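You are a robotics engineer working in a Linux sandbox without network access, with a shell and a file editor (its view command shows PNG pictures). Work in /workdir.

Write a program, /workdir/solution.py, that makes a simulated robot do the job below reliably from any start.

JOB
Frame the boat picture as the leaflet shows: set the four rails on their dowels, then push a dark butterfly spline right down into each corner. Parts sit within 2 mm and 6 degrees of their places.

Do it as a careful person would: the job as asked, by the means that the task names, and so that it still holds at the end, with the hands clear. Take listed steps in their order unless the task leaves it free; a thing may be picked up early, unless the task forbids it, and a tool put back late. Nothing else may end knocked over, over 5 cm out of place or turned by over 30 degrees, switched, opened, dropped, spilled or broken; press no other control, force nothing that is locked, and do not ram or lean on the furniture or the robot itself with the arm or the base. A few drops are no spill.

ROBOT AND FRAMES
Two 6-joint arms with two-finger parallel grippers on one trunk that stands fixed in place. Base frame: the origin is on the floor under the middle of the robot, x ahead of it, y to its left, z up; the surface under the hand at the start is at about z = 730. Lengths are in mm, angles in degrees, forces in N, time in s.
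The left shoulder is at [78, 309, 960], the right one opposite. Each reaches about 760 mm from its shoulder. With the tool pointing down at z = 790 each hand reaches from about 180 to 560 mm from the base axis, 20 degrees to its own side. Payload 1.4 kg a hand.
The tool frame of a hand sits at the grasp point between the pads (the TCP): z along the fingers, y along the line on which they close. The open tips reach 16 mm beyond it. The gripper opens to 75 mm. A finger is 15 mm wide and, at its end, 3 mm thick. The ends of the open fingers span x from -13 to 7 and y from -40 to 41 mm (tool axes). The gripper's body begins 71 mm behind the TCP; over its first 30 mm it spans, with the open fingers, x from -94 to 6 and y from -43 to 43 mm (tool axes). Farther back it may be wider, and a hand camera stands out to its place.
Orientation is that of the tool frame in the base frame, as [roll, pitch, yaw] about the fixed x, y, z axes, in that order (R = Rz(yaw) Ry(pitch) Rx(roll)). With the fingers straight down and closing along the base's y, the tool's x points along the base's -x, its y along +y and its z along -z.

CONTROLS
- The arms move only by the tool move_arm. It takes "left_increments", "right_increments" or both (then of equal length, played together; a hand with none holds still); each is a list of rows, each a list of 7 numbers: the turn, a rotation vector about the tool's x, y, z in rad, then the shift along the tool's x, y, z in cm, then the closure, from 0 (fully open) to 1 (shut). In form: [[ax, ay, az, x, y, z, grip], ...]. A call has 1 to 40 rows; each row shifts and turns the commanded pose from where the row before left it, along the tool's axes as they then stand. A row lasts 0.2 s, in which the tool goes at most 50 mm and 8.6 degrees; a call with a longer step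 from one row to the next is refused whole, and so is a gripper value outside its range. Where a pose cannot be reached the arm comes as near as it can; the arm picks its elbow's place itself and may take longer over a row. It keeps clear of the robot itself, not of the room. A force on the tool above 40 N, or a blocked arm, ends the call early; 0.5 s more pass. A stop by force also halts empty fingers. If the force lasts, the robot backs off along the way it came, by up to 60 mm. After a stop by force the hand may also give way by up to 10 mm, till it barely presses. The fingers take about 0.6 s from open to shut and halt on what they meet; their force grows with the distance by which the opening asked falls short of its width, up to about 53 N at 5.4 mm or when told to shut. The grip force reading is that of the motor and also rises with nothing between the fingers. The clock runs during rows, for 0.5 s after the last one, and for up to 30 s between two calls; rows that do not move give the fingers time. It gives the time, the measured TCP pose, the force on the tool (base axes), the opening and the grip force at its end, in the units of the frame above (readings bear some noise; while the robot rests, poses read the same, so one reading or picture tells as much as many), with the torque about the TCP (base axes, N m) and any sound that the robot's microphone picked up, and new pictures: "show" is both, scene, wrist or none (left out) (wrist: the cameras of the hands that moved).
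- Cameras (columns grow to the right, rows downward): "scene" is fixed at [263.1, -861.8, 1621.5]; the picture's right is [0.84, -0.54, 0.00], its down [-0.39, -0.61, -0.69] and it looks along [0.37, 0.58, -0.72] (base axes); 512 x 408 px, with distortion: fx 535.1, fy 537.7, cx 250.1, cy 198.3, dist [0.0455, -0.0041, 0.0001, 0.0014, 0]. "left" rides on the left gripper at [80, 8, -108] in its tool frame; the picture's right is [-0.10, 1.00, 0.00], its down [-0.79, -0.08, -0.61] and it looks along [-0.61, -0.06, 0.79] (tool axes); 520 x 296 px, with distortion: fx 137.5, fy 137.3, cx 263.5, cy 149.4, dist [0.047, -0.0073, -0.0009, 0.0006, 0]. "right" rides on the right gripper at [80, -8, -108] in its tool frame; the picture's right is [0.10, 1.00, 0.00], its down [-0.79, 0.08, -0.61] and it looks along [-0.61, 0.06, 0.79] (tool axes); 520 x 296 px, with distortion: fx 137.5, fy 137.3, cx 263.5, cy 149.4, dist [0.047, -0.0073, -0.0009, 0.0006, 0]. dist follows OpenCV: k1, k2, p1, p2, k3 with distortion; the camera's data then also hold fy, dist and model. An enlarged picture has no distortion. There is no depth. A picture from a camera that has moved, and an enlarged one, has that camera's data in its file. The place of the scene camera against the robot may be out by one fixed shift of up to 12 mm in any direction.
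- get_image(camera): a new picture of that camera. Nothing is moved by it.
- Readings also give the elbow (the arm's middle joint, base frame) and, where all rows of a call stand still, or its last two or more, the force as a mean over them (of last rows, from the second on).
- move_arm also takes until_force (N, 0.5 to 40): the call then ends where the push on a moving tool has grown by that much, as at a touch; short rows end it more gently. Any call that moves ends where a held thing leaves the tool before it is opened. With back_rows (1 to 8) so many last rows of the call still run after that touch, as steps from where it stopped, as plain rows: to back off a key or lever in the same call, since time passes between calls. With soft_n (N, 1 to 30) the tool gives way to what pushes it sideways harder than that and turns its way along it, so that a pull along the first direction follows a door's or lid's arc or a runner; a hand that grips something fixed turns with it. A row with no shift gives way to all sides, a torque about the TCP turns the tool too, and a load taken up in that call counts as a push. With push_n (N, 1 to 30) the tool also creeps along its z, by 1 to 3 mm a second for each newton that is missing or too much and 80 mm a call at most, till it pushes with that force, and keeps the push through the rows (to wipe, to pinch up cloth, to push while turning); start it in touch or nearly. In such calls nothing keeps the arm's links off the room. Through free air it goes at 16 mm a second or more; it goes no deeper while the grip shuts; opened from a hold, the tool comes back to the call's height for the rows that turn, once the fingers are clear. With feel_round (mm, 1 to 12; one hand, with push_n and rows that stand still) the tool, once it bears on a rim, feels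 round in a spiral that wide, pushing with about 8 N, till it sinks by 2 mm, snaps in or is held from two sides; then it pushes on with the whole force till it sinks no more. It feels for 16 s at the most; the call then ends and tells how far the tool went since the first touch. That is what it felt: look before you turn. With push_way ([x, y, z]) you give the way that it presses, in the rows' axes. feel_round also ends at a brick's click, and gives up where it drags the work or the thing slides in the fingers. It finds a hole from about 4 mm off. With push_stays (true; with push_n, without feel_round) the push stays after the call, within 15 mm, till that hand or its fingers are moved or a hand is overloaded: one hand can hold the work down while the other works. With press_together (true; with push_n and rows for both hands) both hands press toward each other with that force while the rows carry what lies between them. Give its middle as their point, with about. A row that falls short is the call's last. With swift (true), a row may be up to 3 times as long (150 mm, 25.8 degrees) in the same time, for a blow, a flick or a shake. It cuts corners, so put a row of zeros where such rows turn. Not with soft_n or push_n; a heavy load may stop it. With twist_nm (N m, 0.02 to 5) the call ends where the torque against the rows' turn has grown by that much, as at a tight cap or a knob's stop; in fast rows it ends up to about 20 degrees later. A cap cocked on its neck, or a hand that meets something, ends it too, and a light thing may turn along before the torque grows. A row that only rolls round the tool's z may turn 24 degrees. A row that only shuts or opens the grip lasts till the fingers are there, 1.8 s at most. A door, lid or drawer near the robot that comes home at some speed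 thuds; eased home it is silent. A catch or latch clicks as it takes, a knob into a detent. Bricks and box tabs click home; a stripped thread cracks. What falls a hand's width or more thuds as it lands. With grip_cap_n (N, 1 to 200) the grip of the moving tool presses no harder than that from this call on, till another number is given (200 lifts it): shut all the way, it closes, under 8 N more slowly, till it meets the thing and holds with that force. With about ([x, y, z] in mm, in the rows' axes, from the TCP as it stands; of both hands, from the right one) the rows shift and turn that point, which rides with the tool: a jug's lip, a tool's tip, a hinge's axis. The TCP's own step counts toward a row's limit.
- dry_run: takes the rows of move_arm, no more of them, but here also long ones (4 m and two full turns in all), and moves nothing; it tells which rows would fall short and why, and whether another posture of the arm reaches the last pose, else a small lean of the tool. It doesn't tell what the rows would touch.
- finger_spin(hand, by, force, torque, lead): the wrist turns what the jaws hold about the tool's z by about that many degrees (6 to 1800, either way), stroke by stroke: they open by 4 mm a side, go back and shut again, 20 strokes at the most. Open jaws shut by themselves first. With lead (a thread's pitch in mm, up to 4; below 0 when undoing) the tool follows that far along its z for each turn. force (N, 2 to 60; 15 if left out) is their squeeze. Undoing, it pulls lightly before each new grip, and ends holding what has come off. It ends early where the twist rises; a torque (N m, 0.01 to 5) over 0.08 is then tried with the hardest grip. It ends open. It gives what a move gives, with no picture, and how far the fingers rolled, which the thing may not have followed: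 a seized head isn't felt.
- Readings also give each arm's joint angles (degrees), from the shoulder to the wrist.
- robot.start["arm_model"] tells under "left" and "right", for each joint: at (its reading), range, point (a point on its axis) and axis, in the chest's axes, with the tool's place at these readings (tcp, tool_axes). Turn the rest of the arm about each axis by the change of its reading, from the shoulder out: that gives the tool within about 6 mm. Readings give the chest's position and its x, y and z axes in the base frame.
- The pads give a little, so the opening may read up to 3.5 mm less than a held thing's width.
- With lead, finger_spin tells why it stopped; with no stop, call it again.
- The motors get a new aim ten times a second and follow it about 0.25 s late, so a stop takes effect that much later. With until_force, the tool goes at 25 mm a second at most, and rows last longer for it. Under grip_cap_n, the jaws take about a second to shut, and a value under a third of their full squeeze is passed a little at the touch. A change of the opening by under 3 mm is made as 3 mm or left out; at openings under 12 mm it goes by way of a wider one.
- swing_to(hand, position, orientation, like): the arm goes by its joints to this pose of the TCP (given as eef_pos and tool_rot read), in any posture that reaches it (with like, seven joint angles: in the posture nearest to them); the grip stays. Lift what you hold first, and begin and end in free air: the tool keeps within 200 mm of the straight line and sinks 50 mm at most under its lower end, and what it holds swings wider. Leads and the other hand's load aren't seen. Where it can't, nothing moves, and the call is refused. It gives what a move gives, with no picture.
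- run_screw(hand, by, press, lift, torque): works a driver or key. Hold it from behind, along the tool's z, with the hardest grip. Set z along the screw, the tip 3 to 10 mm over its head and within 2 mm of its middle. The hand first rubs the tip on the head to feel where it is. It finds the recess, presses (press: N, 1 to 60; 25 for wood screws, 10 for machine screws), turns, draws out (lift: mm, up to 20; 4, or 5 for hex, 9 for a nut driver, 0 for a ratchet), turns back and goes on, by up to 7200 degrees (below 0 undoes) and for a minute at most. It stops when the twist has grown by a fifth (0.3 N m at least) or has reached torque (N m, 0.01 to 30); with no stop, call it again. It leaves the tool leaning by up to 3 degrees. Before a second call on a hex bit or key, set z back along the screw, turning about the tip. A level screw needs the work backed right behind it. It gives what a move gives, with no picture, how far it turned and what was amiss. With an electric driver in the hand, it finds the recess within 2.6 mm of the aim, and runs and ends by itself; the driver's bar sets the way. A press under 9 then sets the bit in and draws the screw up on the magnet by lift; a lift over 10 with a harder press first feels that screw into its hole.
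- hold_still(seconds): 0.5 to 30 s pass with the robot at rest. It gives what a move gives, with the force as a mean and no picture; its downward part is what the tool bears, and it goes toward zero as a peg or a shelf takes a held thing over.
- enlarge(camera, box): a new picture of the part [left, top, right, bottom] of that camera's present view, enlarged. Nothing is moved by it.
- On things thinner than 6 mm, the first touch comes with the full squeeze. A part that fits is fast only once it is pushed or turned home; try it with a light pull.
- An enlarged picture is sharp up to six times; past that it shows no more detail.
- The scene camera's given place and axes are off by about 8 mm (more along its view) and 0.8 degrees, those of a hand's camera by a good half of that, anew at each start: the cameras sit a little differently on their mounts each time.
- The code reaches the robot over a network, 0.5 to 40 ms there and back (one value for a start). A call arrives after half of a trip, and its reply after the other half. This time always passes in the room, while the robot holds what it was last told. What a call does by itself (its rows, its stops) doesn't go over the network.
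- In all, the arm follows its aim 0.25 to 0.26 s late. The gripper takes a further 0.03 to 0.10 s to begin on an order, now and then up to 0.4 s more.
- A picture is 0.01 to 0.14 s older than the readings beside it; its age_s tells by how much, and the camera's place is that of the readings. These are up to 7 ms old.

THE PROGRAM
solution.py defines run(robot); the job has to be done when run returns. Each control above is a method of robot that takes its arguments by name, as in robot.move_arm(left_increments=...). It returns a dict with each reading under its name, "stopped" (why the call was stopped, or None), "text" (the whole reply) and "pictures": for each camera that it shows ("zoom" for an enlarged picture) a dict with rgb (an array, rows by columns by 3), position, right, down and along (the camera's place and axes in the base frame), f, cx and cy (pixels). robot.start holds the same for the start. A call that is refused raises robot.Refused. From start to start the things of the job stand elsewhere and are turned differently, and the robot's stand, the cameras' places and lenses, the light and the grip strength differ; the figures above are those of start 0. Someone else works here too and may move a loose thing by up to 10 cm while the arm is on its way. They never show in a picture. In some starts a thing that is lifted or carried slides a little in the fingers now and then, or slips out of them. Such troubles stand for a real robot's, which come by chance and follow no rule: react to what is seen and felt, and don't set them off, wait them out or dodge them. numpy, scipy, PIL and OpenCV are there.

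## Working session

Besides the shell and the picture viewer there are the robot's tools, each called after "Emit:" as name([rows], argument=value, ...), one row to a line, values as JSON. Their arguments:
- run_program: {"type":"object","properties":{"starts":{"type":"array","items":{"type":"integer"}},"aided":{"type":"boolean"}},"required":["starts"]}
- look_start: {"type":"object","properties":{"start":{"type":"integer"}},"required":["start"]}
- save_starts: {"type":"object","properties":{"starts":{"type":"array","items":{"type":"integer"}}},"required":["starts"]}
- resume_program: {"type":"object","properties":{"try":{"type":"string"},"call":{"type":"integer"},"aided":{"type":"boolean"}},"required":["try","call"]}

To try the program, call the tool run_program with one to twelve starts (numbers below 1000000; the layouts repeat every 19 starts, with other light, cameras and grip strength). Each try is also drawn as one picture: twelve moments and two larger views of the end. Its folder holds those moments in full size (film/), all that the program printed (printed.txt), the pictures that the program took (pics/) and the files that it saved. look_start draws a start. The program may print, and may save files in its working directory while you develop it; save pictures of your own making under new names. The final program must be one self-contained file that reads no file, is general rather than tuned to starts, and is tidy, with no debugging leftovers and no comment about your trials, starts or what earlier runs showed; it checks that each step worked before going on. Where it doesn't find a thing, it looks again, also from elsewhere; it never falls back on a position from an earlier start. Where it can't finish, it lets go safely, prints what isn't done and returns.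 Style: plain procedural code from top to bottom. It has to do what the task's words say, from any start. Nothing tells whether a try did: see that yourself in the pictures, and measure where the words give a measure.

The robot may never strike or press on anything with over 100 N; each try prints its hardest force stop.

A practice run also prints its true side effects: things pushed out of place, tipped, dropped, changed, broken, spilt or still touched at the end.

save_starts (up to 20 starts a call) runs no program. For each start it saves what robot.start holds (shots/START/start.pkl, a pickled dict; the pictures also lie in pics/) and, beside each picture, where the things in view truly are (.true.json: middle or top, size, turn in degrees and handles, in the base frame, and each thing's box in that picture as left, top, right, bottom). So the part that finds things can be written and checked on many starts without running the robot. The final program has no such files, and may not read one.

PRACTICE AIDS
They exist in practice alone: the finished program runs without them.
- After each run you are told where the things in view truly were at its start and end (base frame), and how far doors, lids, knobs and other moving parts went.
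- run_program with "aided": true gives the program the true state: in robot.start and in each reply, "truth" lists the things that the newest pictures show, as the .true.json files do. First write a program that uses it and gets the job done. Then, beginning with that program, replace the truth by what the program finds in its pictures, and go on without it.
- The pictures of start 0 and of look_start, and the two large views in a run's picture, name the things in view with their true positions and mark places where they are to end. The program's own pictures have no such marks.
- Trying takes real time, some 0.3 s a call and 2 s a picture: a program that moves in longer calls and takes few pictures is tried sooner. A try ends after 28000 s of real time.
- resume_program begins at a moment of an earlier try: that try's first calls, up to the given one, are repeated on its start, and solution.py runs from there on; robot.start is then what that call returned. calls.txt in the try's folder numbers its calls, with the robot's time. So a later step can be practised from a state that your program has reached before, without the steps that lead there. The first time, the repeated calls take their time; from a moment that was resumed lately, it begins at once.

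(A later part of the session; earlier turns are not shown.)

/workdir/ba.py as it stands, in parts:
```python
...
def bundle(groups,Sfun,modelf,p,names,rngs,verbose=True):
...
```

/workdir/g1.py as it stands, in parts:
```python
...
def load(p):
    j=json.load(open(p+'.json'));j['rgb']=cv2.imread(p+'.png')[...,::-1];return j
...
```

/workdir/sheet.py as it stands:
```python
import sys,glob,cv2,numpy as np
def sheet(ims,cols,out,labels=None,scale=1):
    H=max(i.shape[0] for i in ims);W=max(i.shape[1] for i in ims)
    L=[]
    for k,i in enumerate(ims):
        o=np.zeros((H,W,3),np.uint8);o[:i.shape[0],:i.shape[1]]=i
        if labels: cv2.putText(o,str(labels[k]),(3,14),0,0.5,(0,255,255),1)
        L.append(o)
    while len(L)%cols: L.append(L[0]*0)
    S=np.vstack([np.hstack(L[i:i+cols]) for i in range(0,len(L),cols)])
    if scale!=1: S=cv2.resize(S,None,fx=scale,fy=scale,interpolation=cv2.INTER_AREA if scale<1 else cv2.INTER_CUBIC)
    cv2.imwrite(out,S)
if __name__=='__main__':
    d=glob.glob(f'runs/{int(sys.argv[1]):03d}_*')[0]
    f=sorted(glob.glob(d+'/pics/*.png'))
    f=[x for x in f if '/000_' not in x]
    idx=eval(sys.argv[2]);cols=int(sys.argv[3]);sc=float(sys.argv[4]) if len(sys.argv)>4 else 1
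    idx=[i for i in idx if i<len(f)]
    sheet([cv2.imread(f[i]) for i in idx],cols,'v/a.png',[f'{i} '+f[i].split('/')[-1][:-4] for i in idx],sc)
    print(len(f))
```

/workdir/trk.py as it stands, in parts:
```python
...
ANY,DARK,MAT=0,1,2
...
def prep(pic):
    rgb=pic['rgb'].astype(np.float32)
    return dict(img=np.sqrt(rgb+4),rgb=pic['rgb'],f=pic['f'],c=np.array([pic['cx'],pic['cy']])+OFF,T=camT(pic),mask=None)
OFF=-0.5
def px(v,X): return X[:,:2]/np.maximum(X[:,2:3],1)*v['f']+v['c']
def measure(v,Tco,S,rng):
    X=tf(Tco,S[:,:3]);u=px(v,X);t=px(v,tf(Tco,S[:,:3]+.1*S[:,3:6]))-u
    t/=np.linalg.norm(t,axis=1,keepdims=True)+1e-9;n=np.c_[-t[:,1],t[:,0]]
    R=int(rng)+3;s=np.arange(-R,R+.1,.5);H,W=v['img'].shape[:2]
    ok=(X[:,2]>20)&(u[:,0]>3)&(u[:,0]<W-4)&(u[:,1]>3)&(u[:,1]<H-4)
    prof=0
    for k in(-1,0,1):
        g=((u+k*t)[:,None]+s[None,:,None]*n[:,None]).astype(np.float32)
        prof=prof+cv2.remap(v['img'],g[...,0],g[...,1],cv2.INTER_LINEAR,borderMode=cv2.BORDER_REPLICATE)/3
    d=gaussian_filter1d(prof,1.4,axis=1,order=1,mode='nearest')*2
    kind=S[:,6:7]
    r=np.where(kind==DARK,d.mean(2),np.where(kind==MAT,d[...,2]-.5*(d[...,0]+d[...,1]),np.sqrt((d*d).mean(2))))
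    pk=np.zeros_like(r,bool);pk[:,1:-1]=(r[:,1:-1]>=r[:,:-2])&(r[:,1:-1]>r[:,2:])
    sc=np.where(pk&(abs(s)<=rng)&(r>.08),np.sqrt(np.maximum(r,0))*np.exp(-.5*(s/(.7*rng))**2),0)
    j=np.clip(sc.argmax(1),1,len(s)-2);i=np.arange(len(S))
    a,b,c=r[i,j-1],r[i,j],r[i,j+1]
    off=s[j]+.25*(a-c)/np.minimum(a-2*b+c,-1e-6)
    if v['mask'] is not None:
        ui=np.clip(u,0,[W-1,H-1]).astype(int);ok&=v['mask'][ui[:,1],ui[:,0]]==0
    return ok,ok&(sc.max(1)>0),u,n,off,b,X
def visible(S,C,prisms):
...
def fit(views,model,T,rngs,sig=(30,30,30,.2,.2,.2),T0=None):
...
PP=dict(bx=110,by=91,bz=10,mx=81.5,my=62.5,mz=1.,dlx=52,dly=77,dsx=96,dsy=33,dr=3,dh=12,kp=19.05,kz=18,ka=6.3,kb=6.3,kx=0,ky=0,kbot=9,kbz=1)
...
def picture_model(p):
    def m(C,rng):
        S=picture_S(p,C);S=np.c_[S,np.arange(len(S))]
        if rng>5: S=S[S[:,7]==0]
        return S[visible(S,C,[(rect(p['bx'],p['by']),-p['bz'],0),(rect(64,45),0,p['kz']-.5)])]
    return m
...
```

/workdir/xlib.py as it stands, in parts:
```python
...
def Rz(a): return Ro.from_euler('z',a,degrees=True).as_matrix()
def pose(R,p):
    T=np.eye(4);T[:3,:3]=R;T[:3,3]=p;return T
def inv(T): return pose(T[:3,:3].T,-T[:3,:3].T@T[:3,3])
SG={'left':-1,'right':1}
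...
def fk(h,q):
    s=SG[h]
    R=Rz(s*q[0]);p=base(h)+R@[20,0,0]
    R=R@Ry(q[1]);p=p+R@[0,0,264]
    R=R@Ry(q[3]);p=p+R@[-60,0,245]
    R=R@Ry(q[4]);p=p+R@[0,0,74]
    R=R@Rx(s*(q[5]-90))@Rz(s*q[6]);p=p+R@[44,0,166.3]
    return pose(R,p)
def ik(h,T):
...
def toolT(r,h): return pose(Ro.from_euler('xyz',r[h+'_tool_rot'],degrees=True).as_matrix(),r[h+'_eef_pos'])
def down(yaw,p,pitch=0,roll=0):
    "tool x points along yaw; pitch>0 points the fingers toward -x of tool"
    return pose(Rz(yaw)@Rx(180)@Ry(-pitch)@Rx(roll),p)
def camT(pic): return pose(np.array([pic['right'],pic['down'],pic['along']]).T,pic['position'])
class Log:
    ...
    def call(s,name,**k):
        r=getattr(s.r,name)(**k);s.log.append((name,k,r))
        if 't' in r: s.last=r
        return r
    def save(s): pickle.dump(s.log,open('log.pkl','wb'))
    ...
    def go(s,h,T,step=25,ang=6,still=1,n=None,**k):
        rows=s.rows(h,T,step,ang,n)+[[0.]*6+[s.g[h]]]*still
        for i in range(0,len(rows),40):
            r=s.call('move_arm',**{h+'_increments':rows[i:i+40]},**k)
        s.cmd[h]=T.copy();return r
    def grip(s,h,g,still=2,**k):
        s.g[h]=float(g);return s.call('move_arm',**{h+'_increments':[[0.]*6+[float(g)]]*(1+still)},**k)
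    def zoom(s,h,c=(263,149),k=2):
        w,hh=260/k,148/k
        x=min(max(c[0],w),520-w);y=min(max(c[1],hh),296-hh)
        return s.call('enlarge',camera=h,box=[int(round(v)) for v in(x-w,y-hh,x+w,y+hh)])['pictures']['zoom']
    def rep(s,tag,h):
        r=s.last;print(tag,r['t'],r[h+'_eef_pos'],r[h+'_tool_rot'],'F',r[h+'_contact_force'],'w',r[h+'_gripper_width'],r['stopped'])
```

View /workdir/v/a.png

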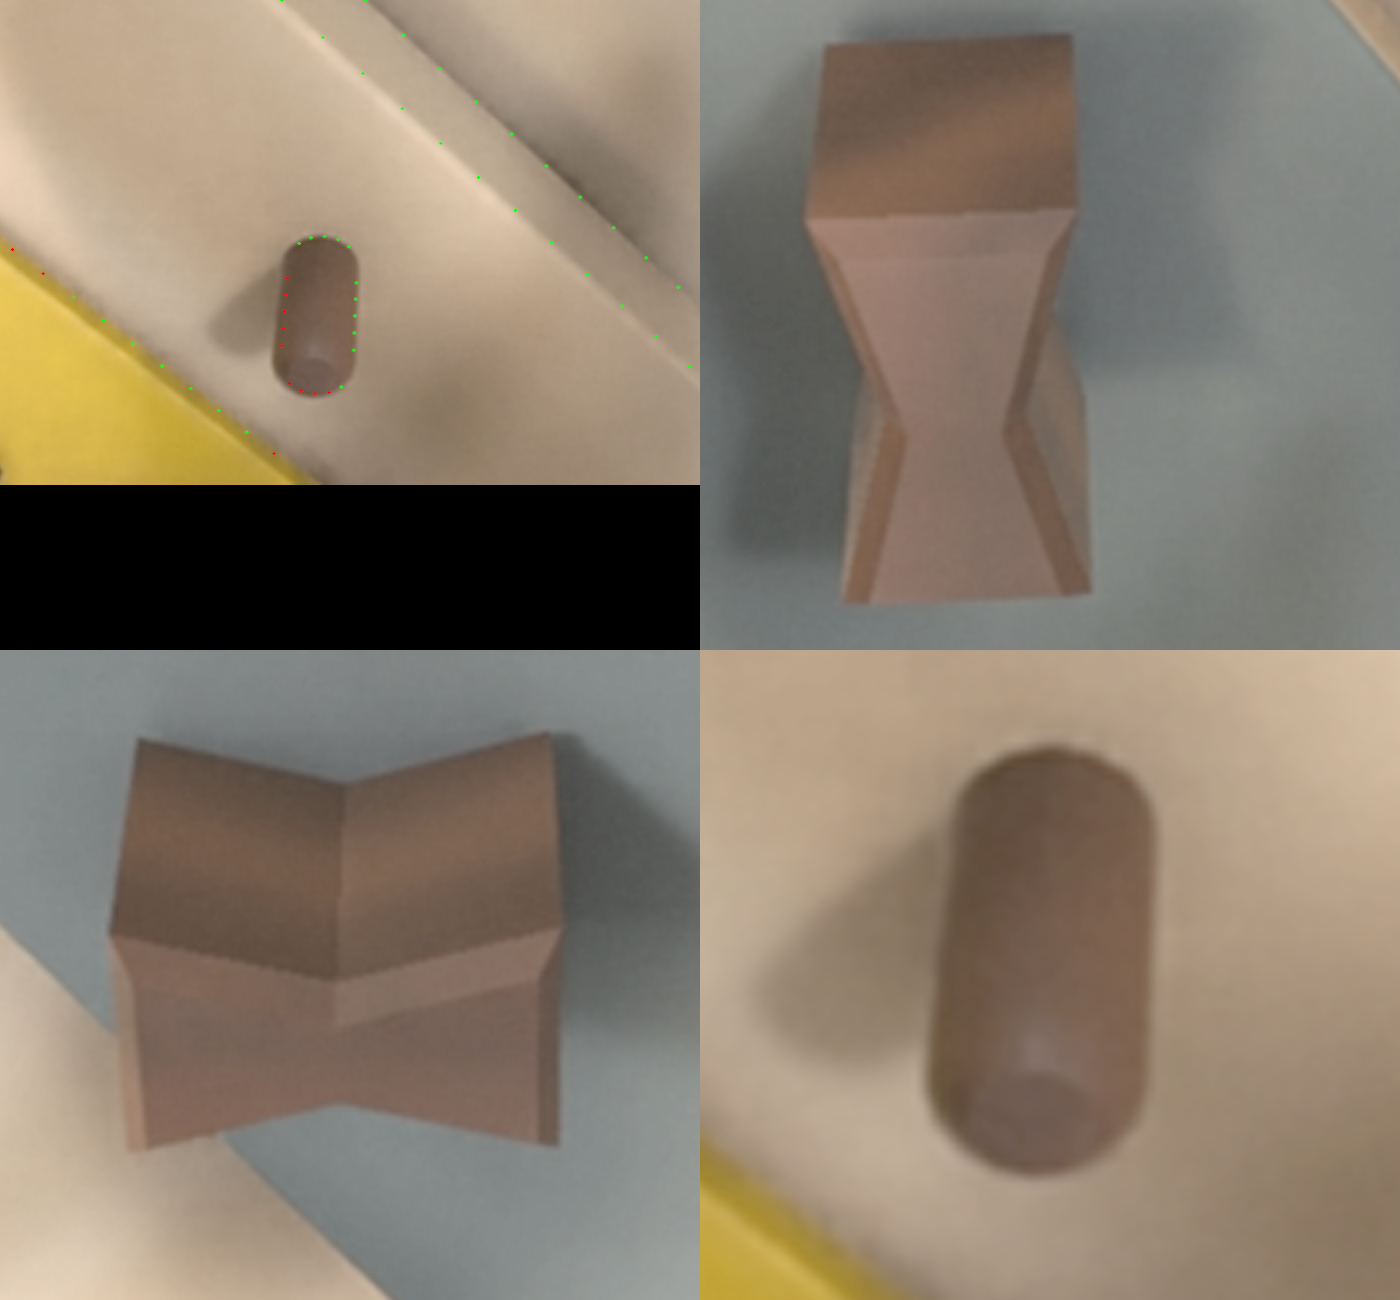

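```bash
cd /workdir; python3 - <<'E'
s=open('trk.py').read()
s=s.replace("img=np.sqrt(rgb+4)","img=(rgb/255)**GAM").replace("OFF=-0.5","OFF=-0.5;GAM=2.2")
s=s.replace("""    kind=S[:,6:7]
    r=np.where(kind==DARK,d.mean(2),np.where(kind==MAT,d[...,2]-.5*(d[...,0]+d[...,1]),np.sqrt((d*d).mean(2))))
""","""    kind=S[:,6:7]
    r=np.where(kind==DARK,d.mean(2),np.where(kind==MAT,d[...,2],np.sqrt((d*d).mean(2))))
    ld=gaussian_filter1d(np.sqrt(prof**(1/GAM)*255+4),1.4,axis=1,order=1,mode='nearest')*2
    st=np.where(kind==DARK,ld.mean(2),np.where(kind==MAT,ld[...,2]-.5*(ld[...,0]+ld[...,1]),np.sqrt((ld*ld).mean(2))))
""")
s=s.replace("(r>.08),np.sqrt(np.maximum(r,0))","(st>.08),np.sqrt(np.maximum(st,0))").replace("u,n,off,b,X","u,n,off,st[i,j],X")
open('trk.py','w').write(s)
E
cat > g3.py <<'E'
from ba import *
import trk
log=pickle.load(open('runs/004_start5/log.pkl','rb'))
Z=[r['pictures']['zoom'] for n,k,r in log if n=='enlarge']
for gam in(1,2.2):
  trk.GAM=gam
  To=pose(Rz(-90),[516,19,740]);m=picture_model(PP);G=[]
  for i in range(0,22,2):
    vs=[prep(Z[i]),prep(Z[i+1])]+([prep(Z[22])] if i==20 else [])
    T,info=fit(vs[:1],m,To,[25,20,12,8,6,4,3])
    G.append([vs,T])
  N='bx by bz mx my mz dlx dly dsy dr dh kp kz ka kb kx ky'.split()
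  bundle(G,picture_S,picture_model,PP,N,[3,3,2,2,2,1.5,1.5,1.5,1.5,1.5,1.5],False)
  bundle(G,picture_S,picture_model,PP,N,[1.5])
E
python3 g3.py
cat > e3.py <<'E'
def run(robot):
    L=Log(robot);h='right'
    try:
        sc=robot.start['pictures']['scene'];Tc=camT(sc)
        def sz(p,k=6):
            X=inv(Tc)@np.r_[p,1];u=X[:2]/X[2]*sc['f']+(sc['cx'],sc['cy'])
            w,hh=256/k,204/k
            L.call('enlarge',camera='scene',box=[int(v) for v in(max(0,u[0]-w),max(0,u[1]-hh),min(512,u[0]+w),min(408,u[1]+hh))])
        sz((468,-183,751));sz((409,-4,742));sz((540,70,745))
        L.go(h,down(180,(330,-300,850)),still=3)
        for g in(0,.3,.6,.8,1):
            L.grip(h,g,3);L.rep('g',h);L.zoom(h,k=1.3);L.zoom(h,k=4,c=(263,140))
        sz((350,-300,870),3)
        L.go(h,down(270,(330,-300,850)),still=3);L.grip(h,.5)
        sz((330,-270,870),3)
        h='left'
        L.go(h,down(180,(330,300,850)),still=3)
        for g in(0,.3,.6,.8,1):
            L.grip(h,g,3);L.rep('g',h);L.zoom(h,k=1.3);L.zoom(h,k=4,c=(263,140))
        L.grip(h,.6)
        To=pose(Rz(-101),[535,149,741]);d=To@[-52,-77,0,1];print(d)
        L.go(h,down(169,(d[0],d[1],800)),still=3);L.zoom(h,k=2)
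        L.go(h,down(169,(d[0],d[1],760)),still=3,step=8);L.zoom(h,k=3);L.rep('low',h)
        L.grip(h,1,3);L.zoom(h,k=3);L.rep('shut',h)
        L.go(h,down(169,(d[0]-40,d[1],760)),still=3,step=8);L.zoom(h,k=2);L.rep('drag',h)
        L.go(h,down(129,(d[0]-110,d[1]+30,760)),still=3,step=6,ang=3);L.zoom(h,k=2);L.rep('drag',h)
        L.grip(h,.6);L.go(h,down(129,(d[0]-110,d[1]+30,850)));L.zoom(h,k=1.5)
    finally: L.save()
E
cat xlib.py e3.py > solution.py
```

```text
1.5 0.188 {'bx': 110.0, 'by': 90.98, 'bz': 10.88, 'mx': 81.83, 'my': 62.93, 'mz': 2.08, 'dlx': 52.11, 'dly': 77.09, 'dsy': 33.05, 'dr': 2.7, 'dh': 13.62, 'kp': 19.21, 'kz': 12.85, 'ka': 6.71, 'kb': 7.12, 'kx': 0.03, 'ky': 0.01}
1.5 0.175 {'bx': 110.0, 'by': 90.96, 'bz': 10.95, 'mx': 82.01, 'my': 63.2, 'mz': 2.22, 'dlx': 52.12, 'dly': 77.1, 'dsy': 33.08, 'dr': 2.89, 'dh': 13.57, 'kp': 19.24, 'kz': 12.85, 'ka': 6.52, 'kb': 6.94, 'kx': 0.02, 'ky': 0.01}
```

Emit:
run_program(starts=[3])

```text
start 3: the program ran to its end; ended at 45 s after 53 calls; force stops 0; side effects: none; picture: runs/005_start3/film.png
truly, at the start (base frame, mm): boat picture middle [535.0, 149.0, 744.0], turned -101.0 degrees; long rail middle [659.0, 471.0, 744.0], turned -131.0 degrees; short rail middle [512.0, 447.0, 746.0], turned 77.0 degrees; butterfly spline middle [454.0, 484.0, 751.0], turned -85.0 degrees; butterfly spline middle [414.0, 396.0, 751.0], turned -91.0 degrees; long rail middle [618.0, -203.0, 746.0], turned 75.0 degrees; short rail middle [548.0, -174.0, 746.0], turned 78.0 degrees; butterfly spline middle [409.0, -4.0, 742.0], turned -44.0 degrees; butterfly spline middle [468.0, -183.0, 751.0], turned -20.0 degrees; left rail board middle [522.0, 457.0, 734.0], turned -95.0 degrees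; right rail board middle [541.0, -182.0, 734.0], turned -105.0 degrees
truly, at the end (base frame, mm): boat picture middle [467.0, 190.0, 744.0], turned -81.0 degrees; long rail middle [659.0, 471.0, 744.0], turned -131.0 degrees; short rail middle [512.0, 447.0, 746.0], turned 77.0 degrees; butterfly spline middle [454.0, 484.0, 751.0], turned -85.0 degrees; butterfly spline middle [414.0, 396.0, 751.0], turned -91.0 degrees; long rail middle [618.0, -203.0, 746.0], turned 75.0 degrees; short rail middle [548.0, -174.0, 746.0], turned 78.0 degrees; butterfly spline middle [409.0, -4.0, 742.0], turned -44.0 degrees; butterfly spline middle [468.0, -183.0, 751.0], turned -20.0 degrees; right rail board middle [541.0, -182.0, 734.0], turned -105.0 degrees; left rail board middle [522.0, 457.0, 734.0], turned -95.0 degrees
g 4.0 [330.1, -300.4, 851.4] [-179.9, 0.2, -179.2] F [-0.7, -0.5, 1.1] w 75.0 None
g 5.6 [329.9, -300.7, 851.4] [-179.9, 0.1, -179.3] F [0.4, 0.7, 2.3] w 53.0 None
g 7.7 [329.9, -300.3, 851.1] [-179.9, 0.1, -179.3] F [-1.8, -0.9, 0.8] w 30.0 None
g 9.3 [330.0, -300.0, 850.9] [-179.9, 0.0, -179.3] F [-2.3, 0.1, 1.1] w 15.0 None
g 10.9 [329.9, -300.4, 850.8] [-179.9, 0.0, -179.3] F [-0.9, -0.3, 1.3] w 0.0 None
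g 21.6 [328.2, 298.2, 851.0] [-179.6, -0.4, 179.6] F [-1.1, -0.8, 1.8] w 75.0 None
g 23.2 [328.4, 298.4, 850.9] [-179.6, -0.4, 179.6] F [-2.9, -0.3, 0.9] w 53.0 None
g 24.8 [328.5, 297.9, 850.8] [-179.6, -0.3, 179.6] F [-0.1, 1.3, 1.2] w 30.0 None
g 26.4 [328.5, 298.6, 850.9] [-179.6, -0.3, 179.8] F [0.2, 0.5, 1.1] w 15.0 None
g 28.1 [328.6, 297.9, 850.7] [-179.6, -0.3, 179.6] F [0.7, -0.2, 1.5] w 0.0 None
[469.34 214.74 741.     1.  ]
low 34.2 [468.7, 213.5, 762.5] [-179.5, 0.0, 169.0] F [-0.5, 0.7, 2.0] w 30.0 None
shut 35.8 [468.7, 214.1, 762.4] [-179.8, 0.0, 169.0] F [3.9, -0.6, 4.2] w 5.1 None
drag 38.0 [448.4, 213.4, 761.4] [179.6, 4.7, 168.7] F [8.6, -0.1, 3.6] w 5.1 None
drag 41.9 [378.8, 233.0, 760.7] [178.7, 5.3, 129.6] F [7.2, -2.3, 5.2] w 5.5 None
```

```bash
cd /workdir; python3 sheet.py 5 "[0,1,2,13,14,25,26,27,28,29,30,3]" 3
```

```text
31
```

View /workdir/v/a.png

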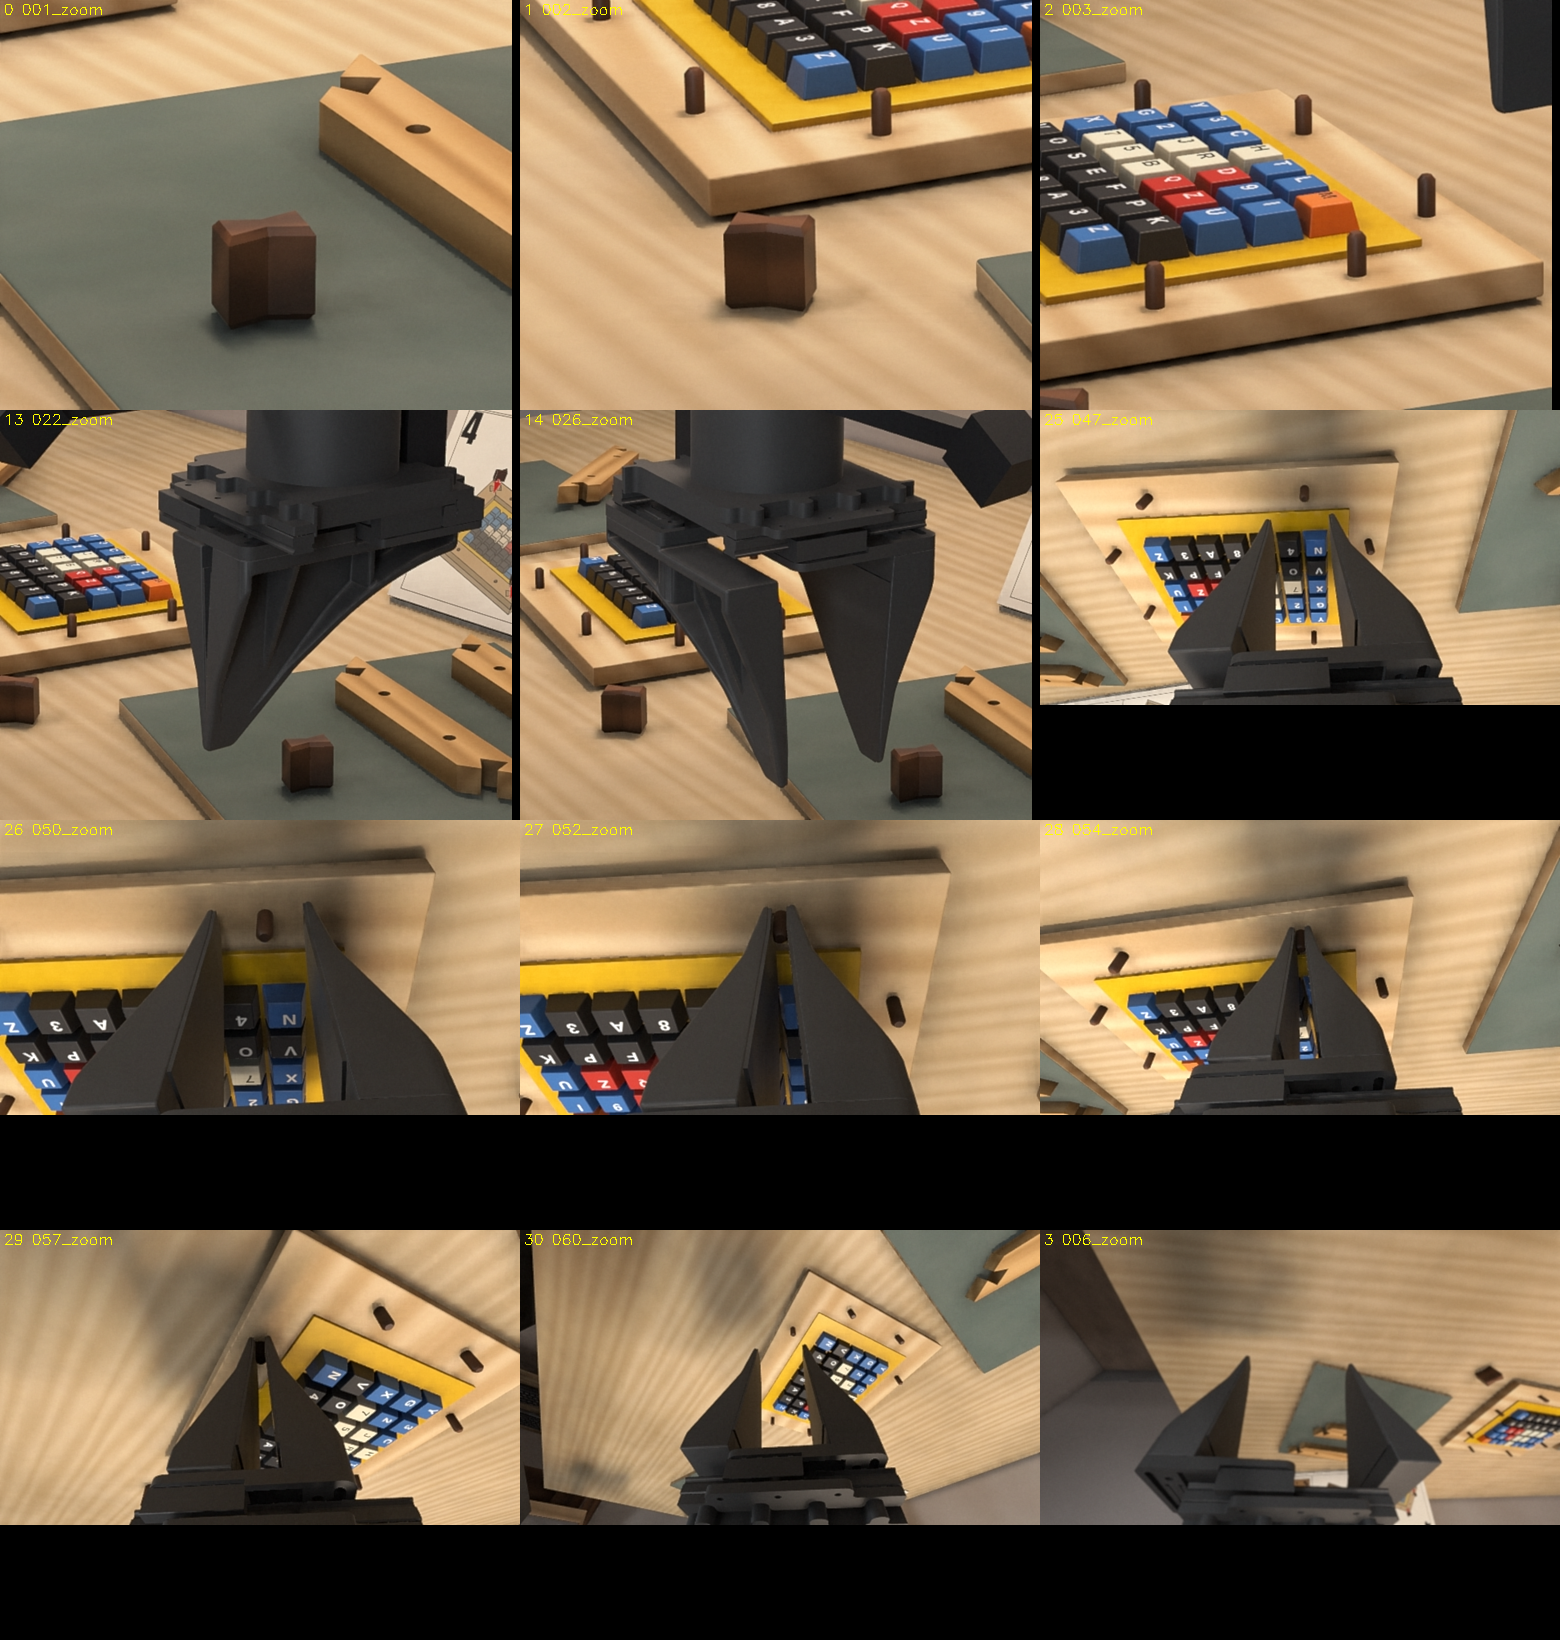

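```bash
cd /workdir; cat > g4.py <<'E'
from xlib import *
from sheet import sheet
def ortho(pic,z,s=2.5):
    xs=np.arange(1000,50,-s);ys=np.arange(750,-750,-s)
    X=np.stack(np.broadcast_arrays(xs[:,None],ys[None],z),-1).reshape(-1,3)
    Tc=camT(pic);Xc=(X-Tc[:3,3])@Tc[:3,:3]
    u=Xc[:,:2]/Xc[:,2:];r2=(u*u).sum(1,keepdims=True);k=pic['dist']
    u=u*(1+k[0]*r2+k[1]*r2*r2)*(pic['f'],pic['fy'])+(pic['cx'],pic['cy'])
    u[(Xc[:,2]<10)|(r2[:,0]>5)]=-5
    u=u.reshape(len(xs),len(ys),2).astype(np.float32)
    im=cv2.remap(pic['rgb'],u[...,0],u[...,1],cv2.INTER_LINEAR)[...,::-1].copy()
    for x in range(100,1000,100):
        for y in range(-700,701,100): cv2.circle(im,(int((750-y)/s),int((1000-x)/s)),1+(x%500==0 or y==0),(255,0,255),-1)
    return im
ims=[];lab=[]
for s in(0,2,3,5,7,8,10,12,14,15,16,18):
    d=pickle.load(open(f'shots/{s}/start.pkl','rb'))
    ims.append(ortho(d['pictures']['scene'],730));lab.append(s)
sheet(ims,3,'v/a.png',lab)
E
python3 g4.py
```

```text
(no output)
```

View /workdir/v/a.png

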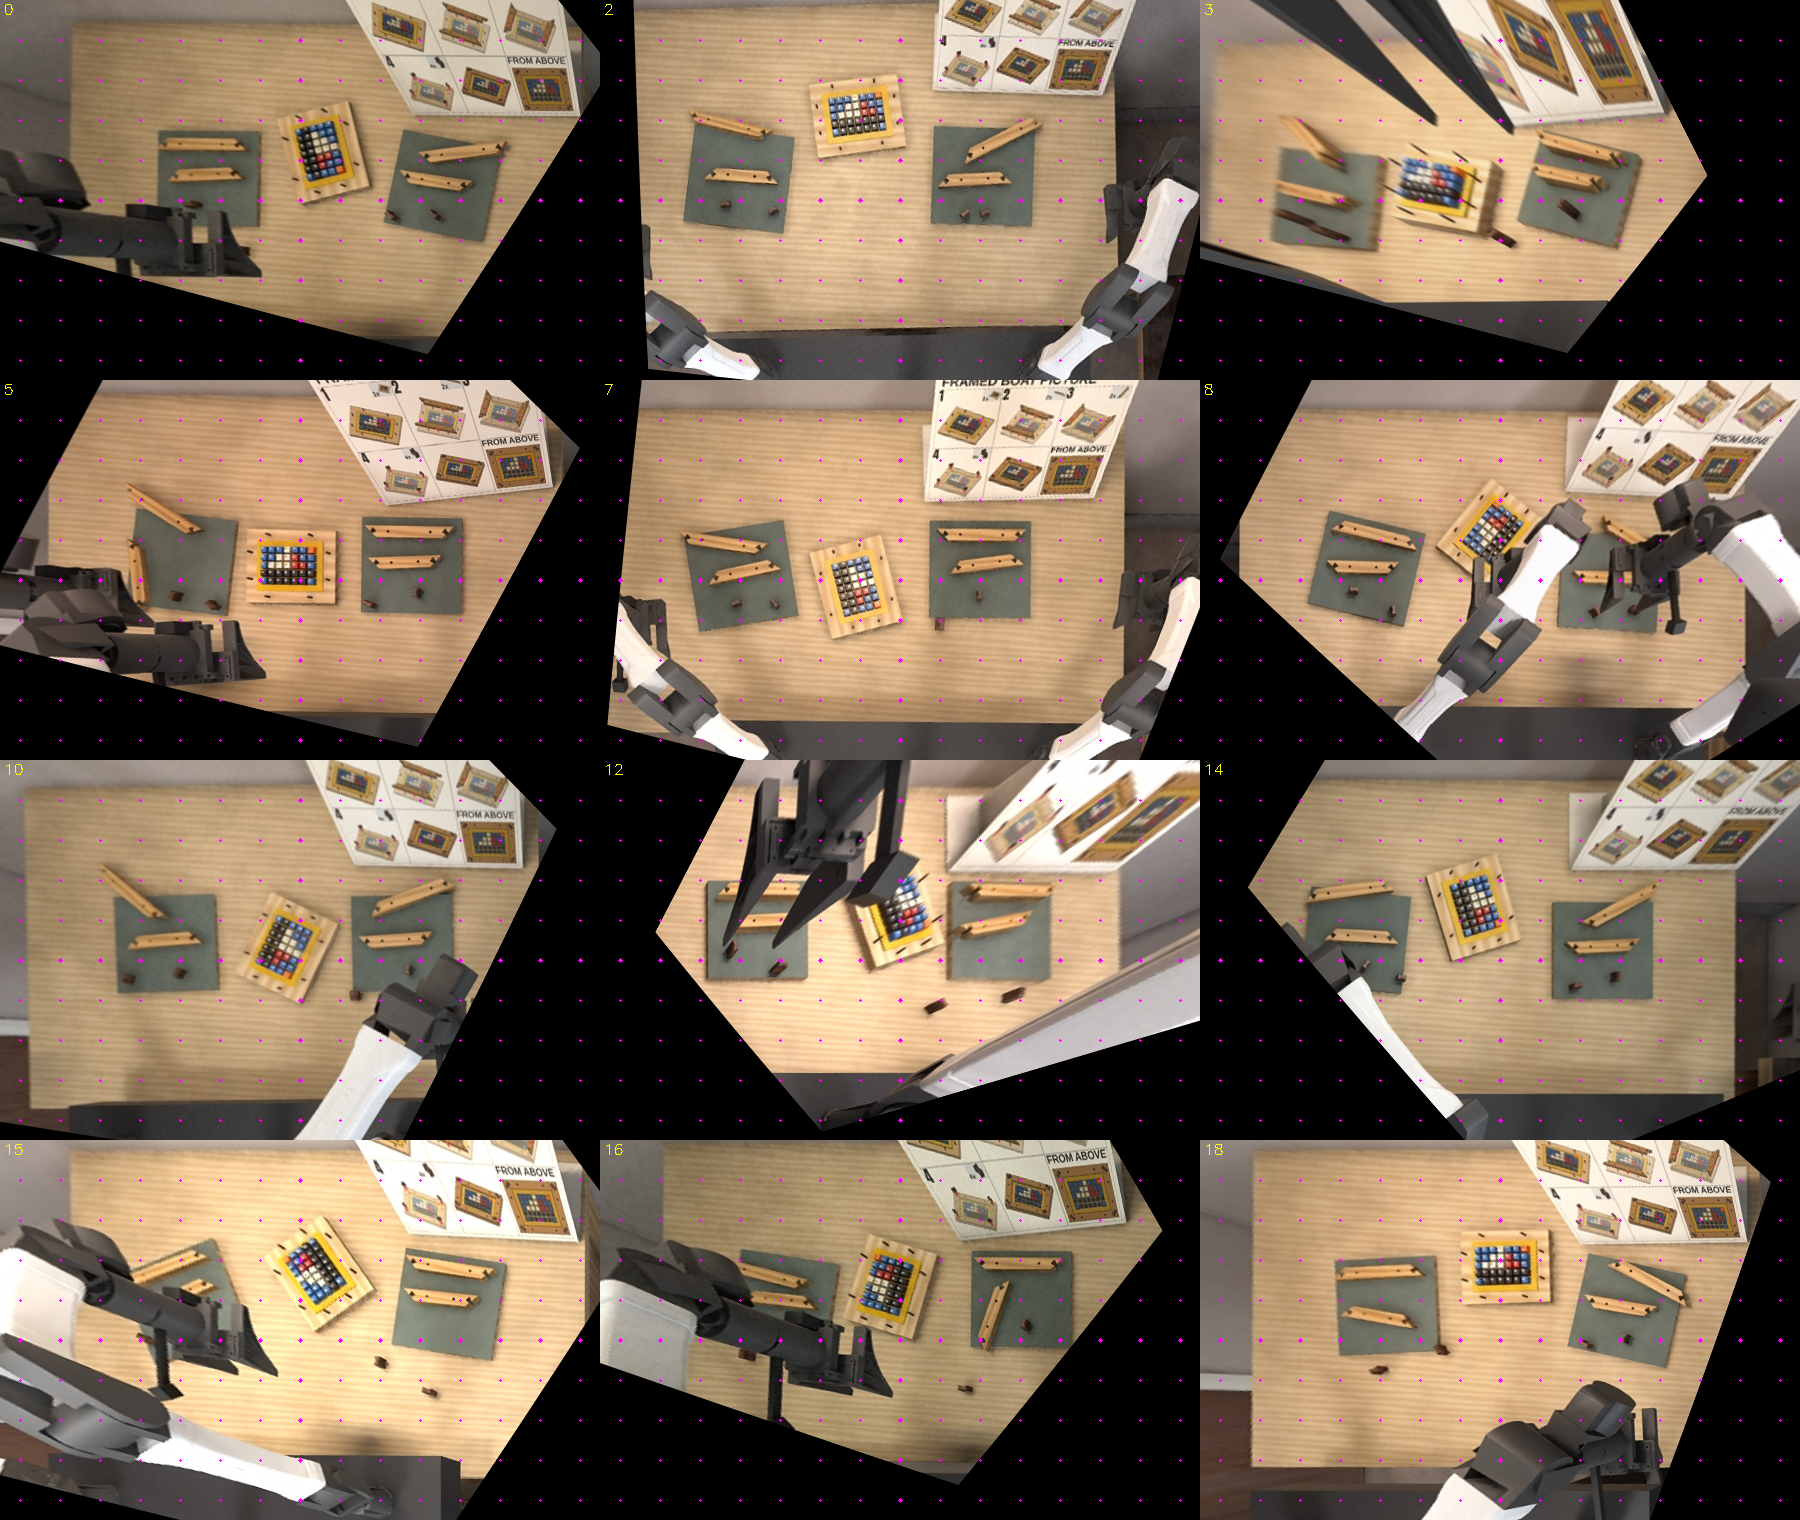

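```bash
cd /workdir; cat > e4.py <<'E'
def run(robot):
    L=Log(robot);rng=np.random.default_rng(1)
    pc=np.array([t['centre'] for t in robot.start['truth'] if t['name']=='boat picture'][0])
    try:
        for h in SG:
            o='left' if h=='right' else 'right'
            L.go(o,down(180,(300,-420*SG[o],930)))
            n=0;q0=np.array(L.last[h+'_joint angles'])
            while n<30:
                T=down(rng.uniform(0,360),(0,0,0),rng.uniform(-25,25),rng.uniform(-20,20))
                v=T[:3,:3]@[-.45,0,.89];d=rng.uniform(190,290)
                c=pc-v*d+np.r_[rng.normal(0,20,2),0]
                T[:3,3]=c-T[:3,:3]@[80,0,-108]
                q=ik(h,T)
                if q is None or q[3]<30 or abs(q[4])>85 or abs(q[6])>112 or T[2,3]<810 or T[2,3]>900 or T[0,3]<330: continue
                q0=ik(h,L.cmd[h]);N=int(abs(q-q0).max()/5)+3
                rows=[]
                for i in range(1,N+1):
                    Ti=fk(h,q0+(q-q0)*i/N);rows+=L.rows(h,Ti,45,8);L.cmd[h]=Ti
                rows+=[[0.]*7]*4
                for i in range(0,len(rows),40): L.call('move_arm',**{h+'_increments':rows[i:i+40]})
                L.zoom(h,k=1.7,c=(263,125));n+=1
                if n%5==0:
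                    for d in((0,0,6),(0,0,-6)):
                        T=L.cmd[h].copy();T[:3,3]+=d;L.go(h,T,still=3,n=2)
                    L.zoom(h,k=1.7,c=(263,125))
    finally: L.save()
E
cat xlib.py e4.py > solution.py
```

```text
(no output)
```

Emit:
run_program(starts=[5,10,24], aided=true)

```text
start 5: the program ran to its end; ended at 342 s after 161 calls; force stops 0; side effects: none; picture: runs/006_start5/film.png
truly, at the start (base frame, mm): boat picture middle [516.0, 19.0, 744.0], turned -90.0 degrees; long rail middle [646.0, 333.0, 746.0], turned 59.0 degrees; short rail middle [488.0, 391.0, 746.0], turned -173.0 degrees; butterfly spline middle [437.0, 295.0, 751.0], turned -23.0 degrees; butterfly spline middle [416.0, 203.0, 751.0], turned 46.0 degrees; long rail middle [604.0, -277.0, 746.0], turned 90.0 degrees; short rail middle [529.0, -267.0, 746.0], turned 93.0 degrees; butterfly spline middle [424.0, -181.0, 751.0], turned 69.0 degrees; butterfly spline middle [454.0, -297.0, 751.0], turned -5.0 degrees; left rail board middle [523.0, 297.0, 734.0], turned -96.0 degrees; right rail board middle [524.0, -277.0, 734.0], turned -90.0 degrees
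truly, at the end (base frame, mm): boat picture middle [516.0, 19.0, 744.0], turned -90.0 degrees; long rail middle [646.0, 333.0, 746.0], turned 59.0 degrees; short rail middle [488.0, 391.0, 746.0], turned -173.0 degrees; butterfly spline middle [437.0, 295.0, 751.0], turned -23.0 degrees; butterfly spline middle [416.0, 203.0, 751.0], turned 46.0 degrees; long rail middle [604.0, -277.0, 746.0], turned 90.0 degrees; short rail middle [529.0, -267.0, 746.0], turned 93.0 degrees; butterfly spline middle [424.0, -181.0, 751.0], turned 69.0 degrees; butterfly spline middle [454.0, -297.0, 751.0], turned -5.0 degrees; right rail board middle [524.0, -277.0, 734.0], turned -90.0 degrees; left rail board middle [523.0, 297.0, 734.0], turned -96.0 degrees

start 10: the program ran to its end; ended at 326 s after 160 calls; force stops 0; side effects: none; picture: runs/006_start10/film.png
truly, at the start (base frame, mm): boat picture middle [533.0, 29.0, 744.0], turned 154.0 degrees; long rail middle [669.0, 407.0, 746.0], turned 51.0 degrees; short rail middle [554.0, 322.0, 746.0], turned -86.0 degrees; butterfly spline middle [460.0, 413.0, 751.0], turned 161.0 degrees; butterfly spline middle [472.0, 286.0, 751.0], turned -36.0 degrees; long rail middle [655.0, -287.0, 746.0], turned -70.0 degrees; short rail middle [547.0, -247.0, 746.0], turned 93.0 degrees; butterfly spline middle [412.0, -140.0, 741.0], turned 84.0 degrees; butterfly spline middle [472.0, -277.0, 751.0], turned -5.0 degrees; left rail board middle [548.0, 332.0, 734.0], turned -89.0 degrees; right rail board middle [542.0, -257.0, 734.0], turned -90.0 degrees
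truly, at the end (base frame, mm): boat picture middle [533.0, 29.0, 744.0], turned 154.0 degrees; long rail middle [669.0, 407.0, 746.0], turned 51.0 degrees; short rail middle [554.0, 322.0, 746.0], turned -86.0 degrees; butterfly spline middle [460.0, 413.0, 751.0], turned 161.0 degrees; butterfly spline middle [472.0, 286.0, 751.0], turned -36.0 degrees; long rail middle [655.0, -287.0, 746.0], turned -70.0 degrees; short rail middle [547.0, -247.0, 746.0], turned 93.0 degrees; butterfly spline middle [412.0, -140.0, 741.0], turned 84.0 degrees; butterfly spline middle [472.0, -277.0, 751.0], turned -5.0 degrees; right rail board middle [542.0, -257.0, 734.0], turned -90.0 degrees; left rail board middle [548.0, 332.0, 734.0], turned -89.0 degrees

start 24: the program ran to its end; ended at 339 s after 161 calls; force stops 0; side effects: none; picture: runs/006_start24/film.png
truly, at the start (base frame, mm): boat picture middle [516.0, 19.0, 744.0], turned -90.0 degrees; long rail middle [646.0, 333.0, 746.0], turned 59.0 degrees; short rail middle [488.0, 391.0, 746.0], turned -173.0 degrees; butterfly spline middle [437.0, 295.0, 751.0], turned -23.0 degrees; butterfly spline middle [416.0, 203.0, 751.0], turned 46.0 degrees; long rail middle [604.0, -277.0, 746.0], turned 90.0 degrees; short rail middle [529.0, -267.0, 746.0], turned 93.0 degrees; butterfly spline middle [424.0, -181.0, 751.0], turned 69.0 degrees; butterfly spline middle [454.0, -297.0, 751.0], turned -5.0 degrees; left rail board middle [523.0, 297.0, 734.0], turned -96.0 degrees; right rail board middle [524.0, -277.0, 734.0], turned -90.0 degrees
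truly, at the end (base frame, mm): boat picture middle [516.0, 19.0, 744.0], turned -90.0 degrees; long rail middle [646.0, 333.0, 746.0], turned 59.0 degrees; short rail middle [488.0, 391.0, 746.0], turned -173.0 degrees; butterfly spline middle [437.0, 295.0, 751.0], turned -23.0 degrees; butterfly spline middle [416.0, 203.0, 751.0], turned 46.0 degrees; long rail middle [604.0, -277.0, 746.0], turned 90.0 degrees; short rail middle [529.0, -267.0, 746.0], turned 93.0 degrees; butterfly spline middle [424.0, -181.0, 751.0], turned 69.0 degrees; butterfly spline middle [454.0, -297.0, 751.0], turned -5.0 degrees; right rail board middle [524.0, -277.0, 734.0], turned -90.0 degrees; left rail board middle [523.0, 297.0, 734.0], turned -96.0 degrees
```

```bash
cd /workdir; ls runs; df -h . | tail -1
```

```text
002_start2
003_start5
004_start5
005_start3
006_start10
006_start24
006_start5
/dev/vda        252G  1.6G   80G   2% /
```

```bash
cd /workdir; cat > g5.py <<'E'
from trk import *
from sheet import sheet
log=pickle.load(open('runs/005_start3/log.pkl','rb'))
Z=[r['pictures']['zoom'] for n,k,r in log if n=='enlarge']
ims=[]
for i in(15,19,23):
    im=cv2.resize((255*(Z[i]['rgb'][...,::-1]/255.)**.5).astype(np.uint8),None,fx=4,fy=4,interpolation=cv2.INTER_CUBIC)
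    for x in range(0,2080,100):
        for y in range(0,1180,100): cv2.circle(im,(x,y),2,(0,0,255),-1)
    ims.append(im[500:1100,400:1700]);print(Z[i]['f'],Z[i]['cx'],Z[i]['cy'])
sheet(ims,1,'v/a.png')
r=[r for n,k,r in log if n=='move_arm'][-1];print(inv(toolT(r,'left'))@camT(Z[-1]))
for s in(0,1,2):
  d=pickle.load(open(f'shots/{s}/start.pkl','rb'))
  for h in SG: print(h,(inv(toolT(d,h))@camT(d['pictures'][h]))[:3].round(3).tolist())
E
python3 g5.py
```

```text
182.7 261.0 147.7
182.7 261.0 147.7
182.7 261.0 147.7
[[  -0.1    -0.79   -0.61   80.32]
 [   1.     -0.08   -0.06    8.13]
 [   0.     -0.61    0.79 -107.87]
 [   0.      0.      0.      1.  ]]
left [[-0.098, -0.787, -0.609, 79.867], [0.995, -0.076, -0.061, 8.564], [0.001, -0.612, 0.791, -107.94]]
right [[0.098, -0.787, -0.609, 79.693], [0.995, 0.078, 0.06, -7.963], [-0.0, -0.612, 0.791, -107.813]]
left [[-0.098, -0.787, -0.61, 79.481], [0.995, -0.076, -0.061, 8.19], [0.001, -0.613, 0.79, -108.006]]
right [[0.098, -0.787, -0.609, 79.636], [0.995, 0.077, 0.06, -7.909], [-0.0, -0.612, 0.791, -107.813]]
left [[-0.098, -0.788, -0.608, 80.445], [0.995, -0.078, -0.06, 7.644], [-0.0, -0.611, 0.791, -107.937]]
right [[0.097, -0.787, -0.609, 80.271], [0.995, 0.076, 0.06, -7.875], [-0.001, -0.612, 0.791, -107.645]]
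```

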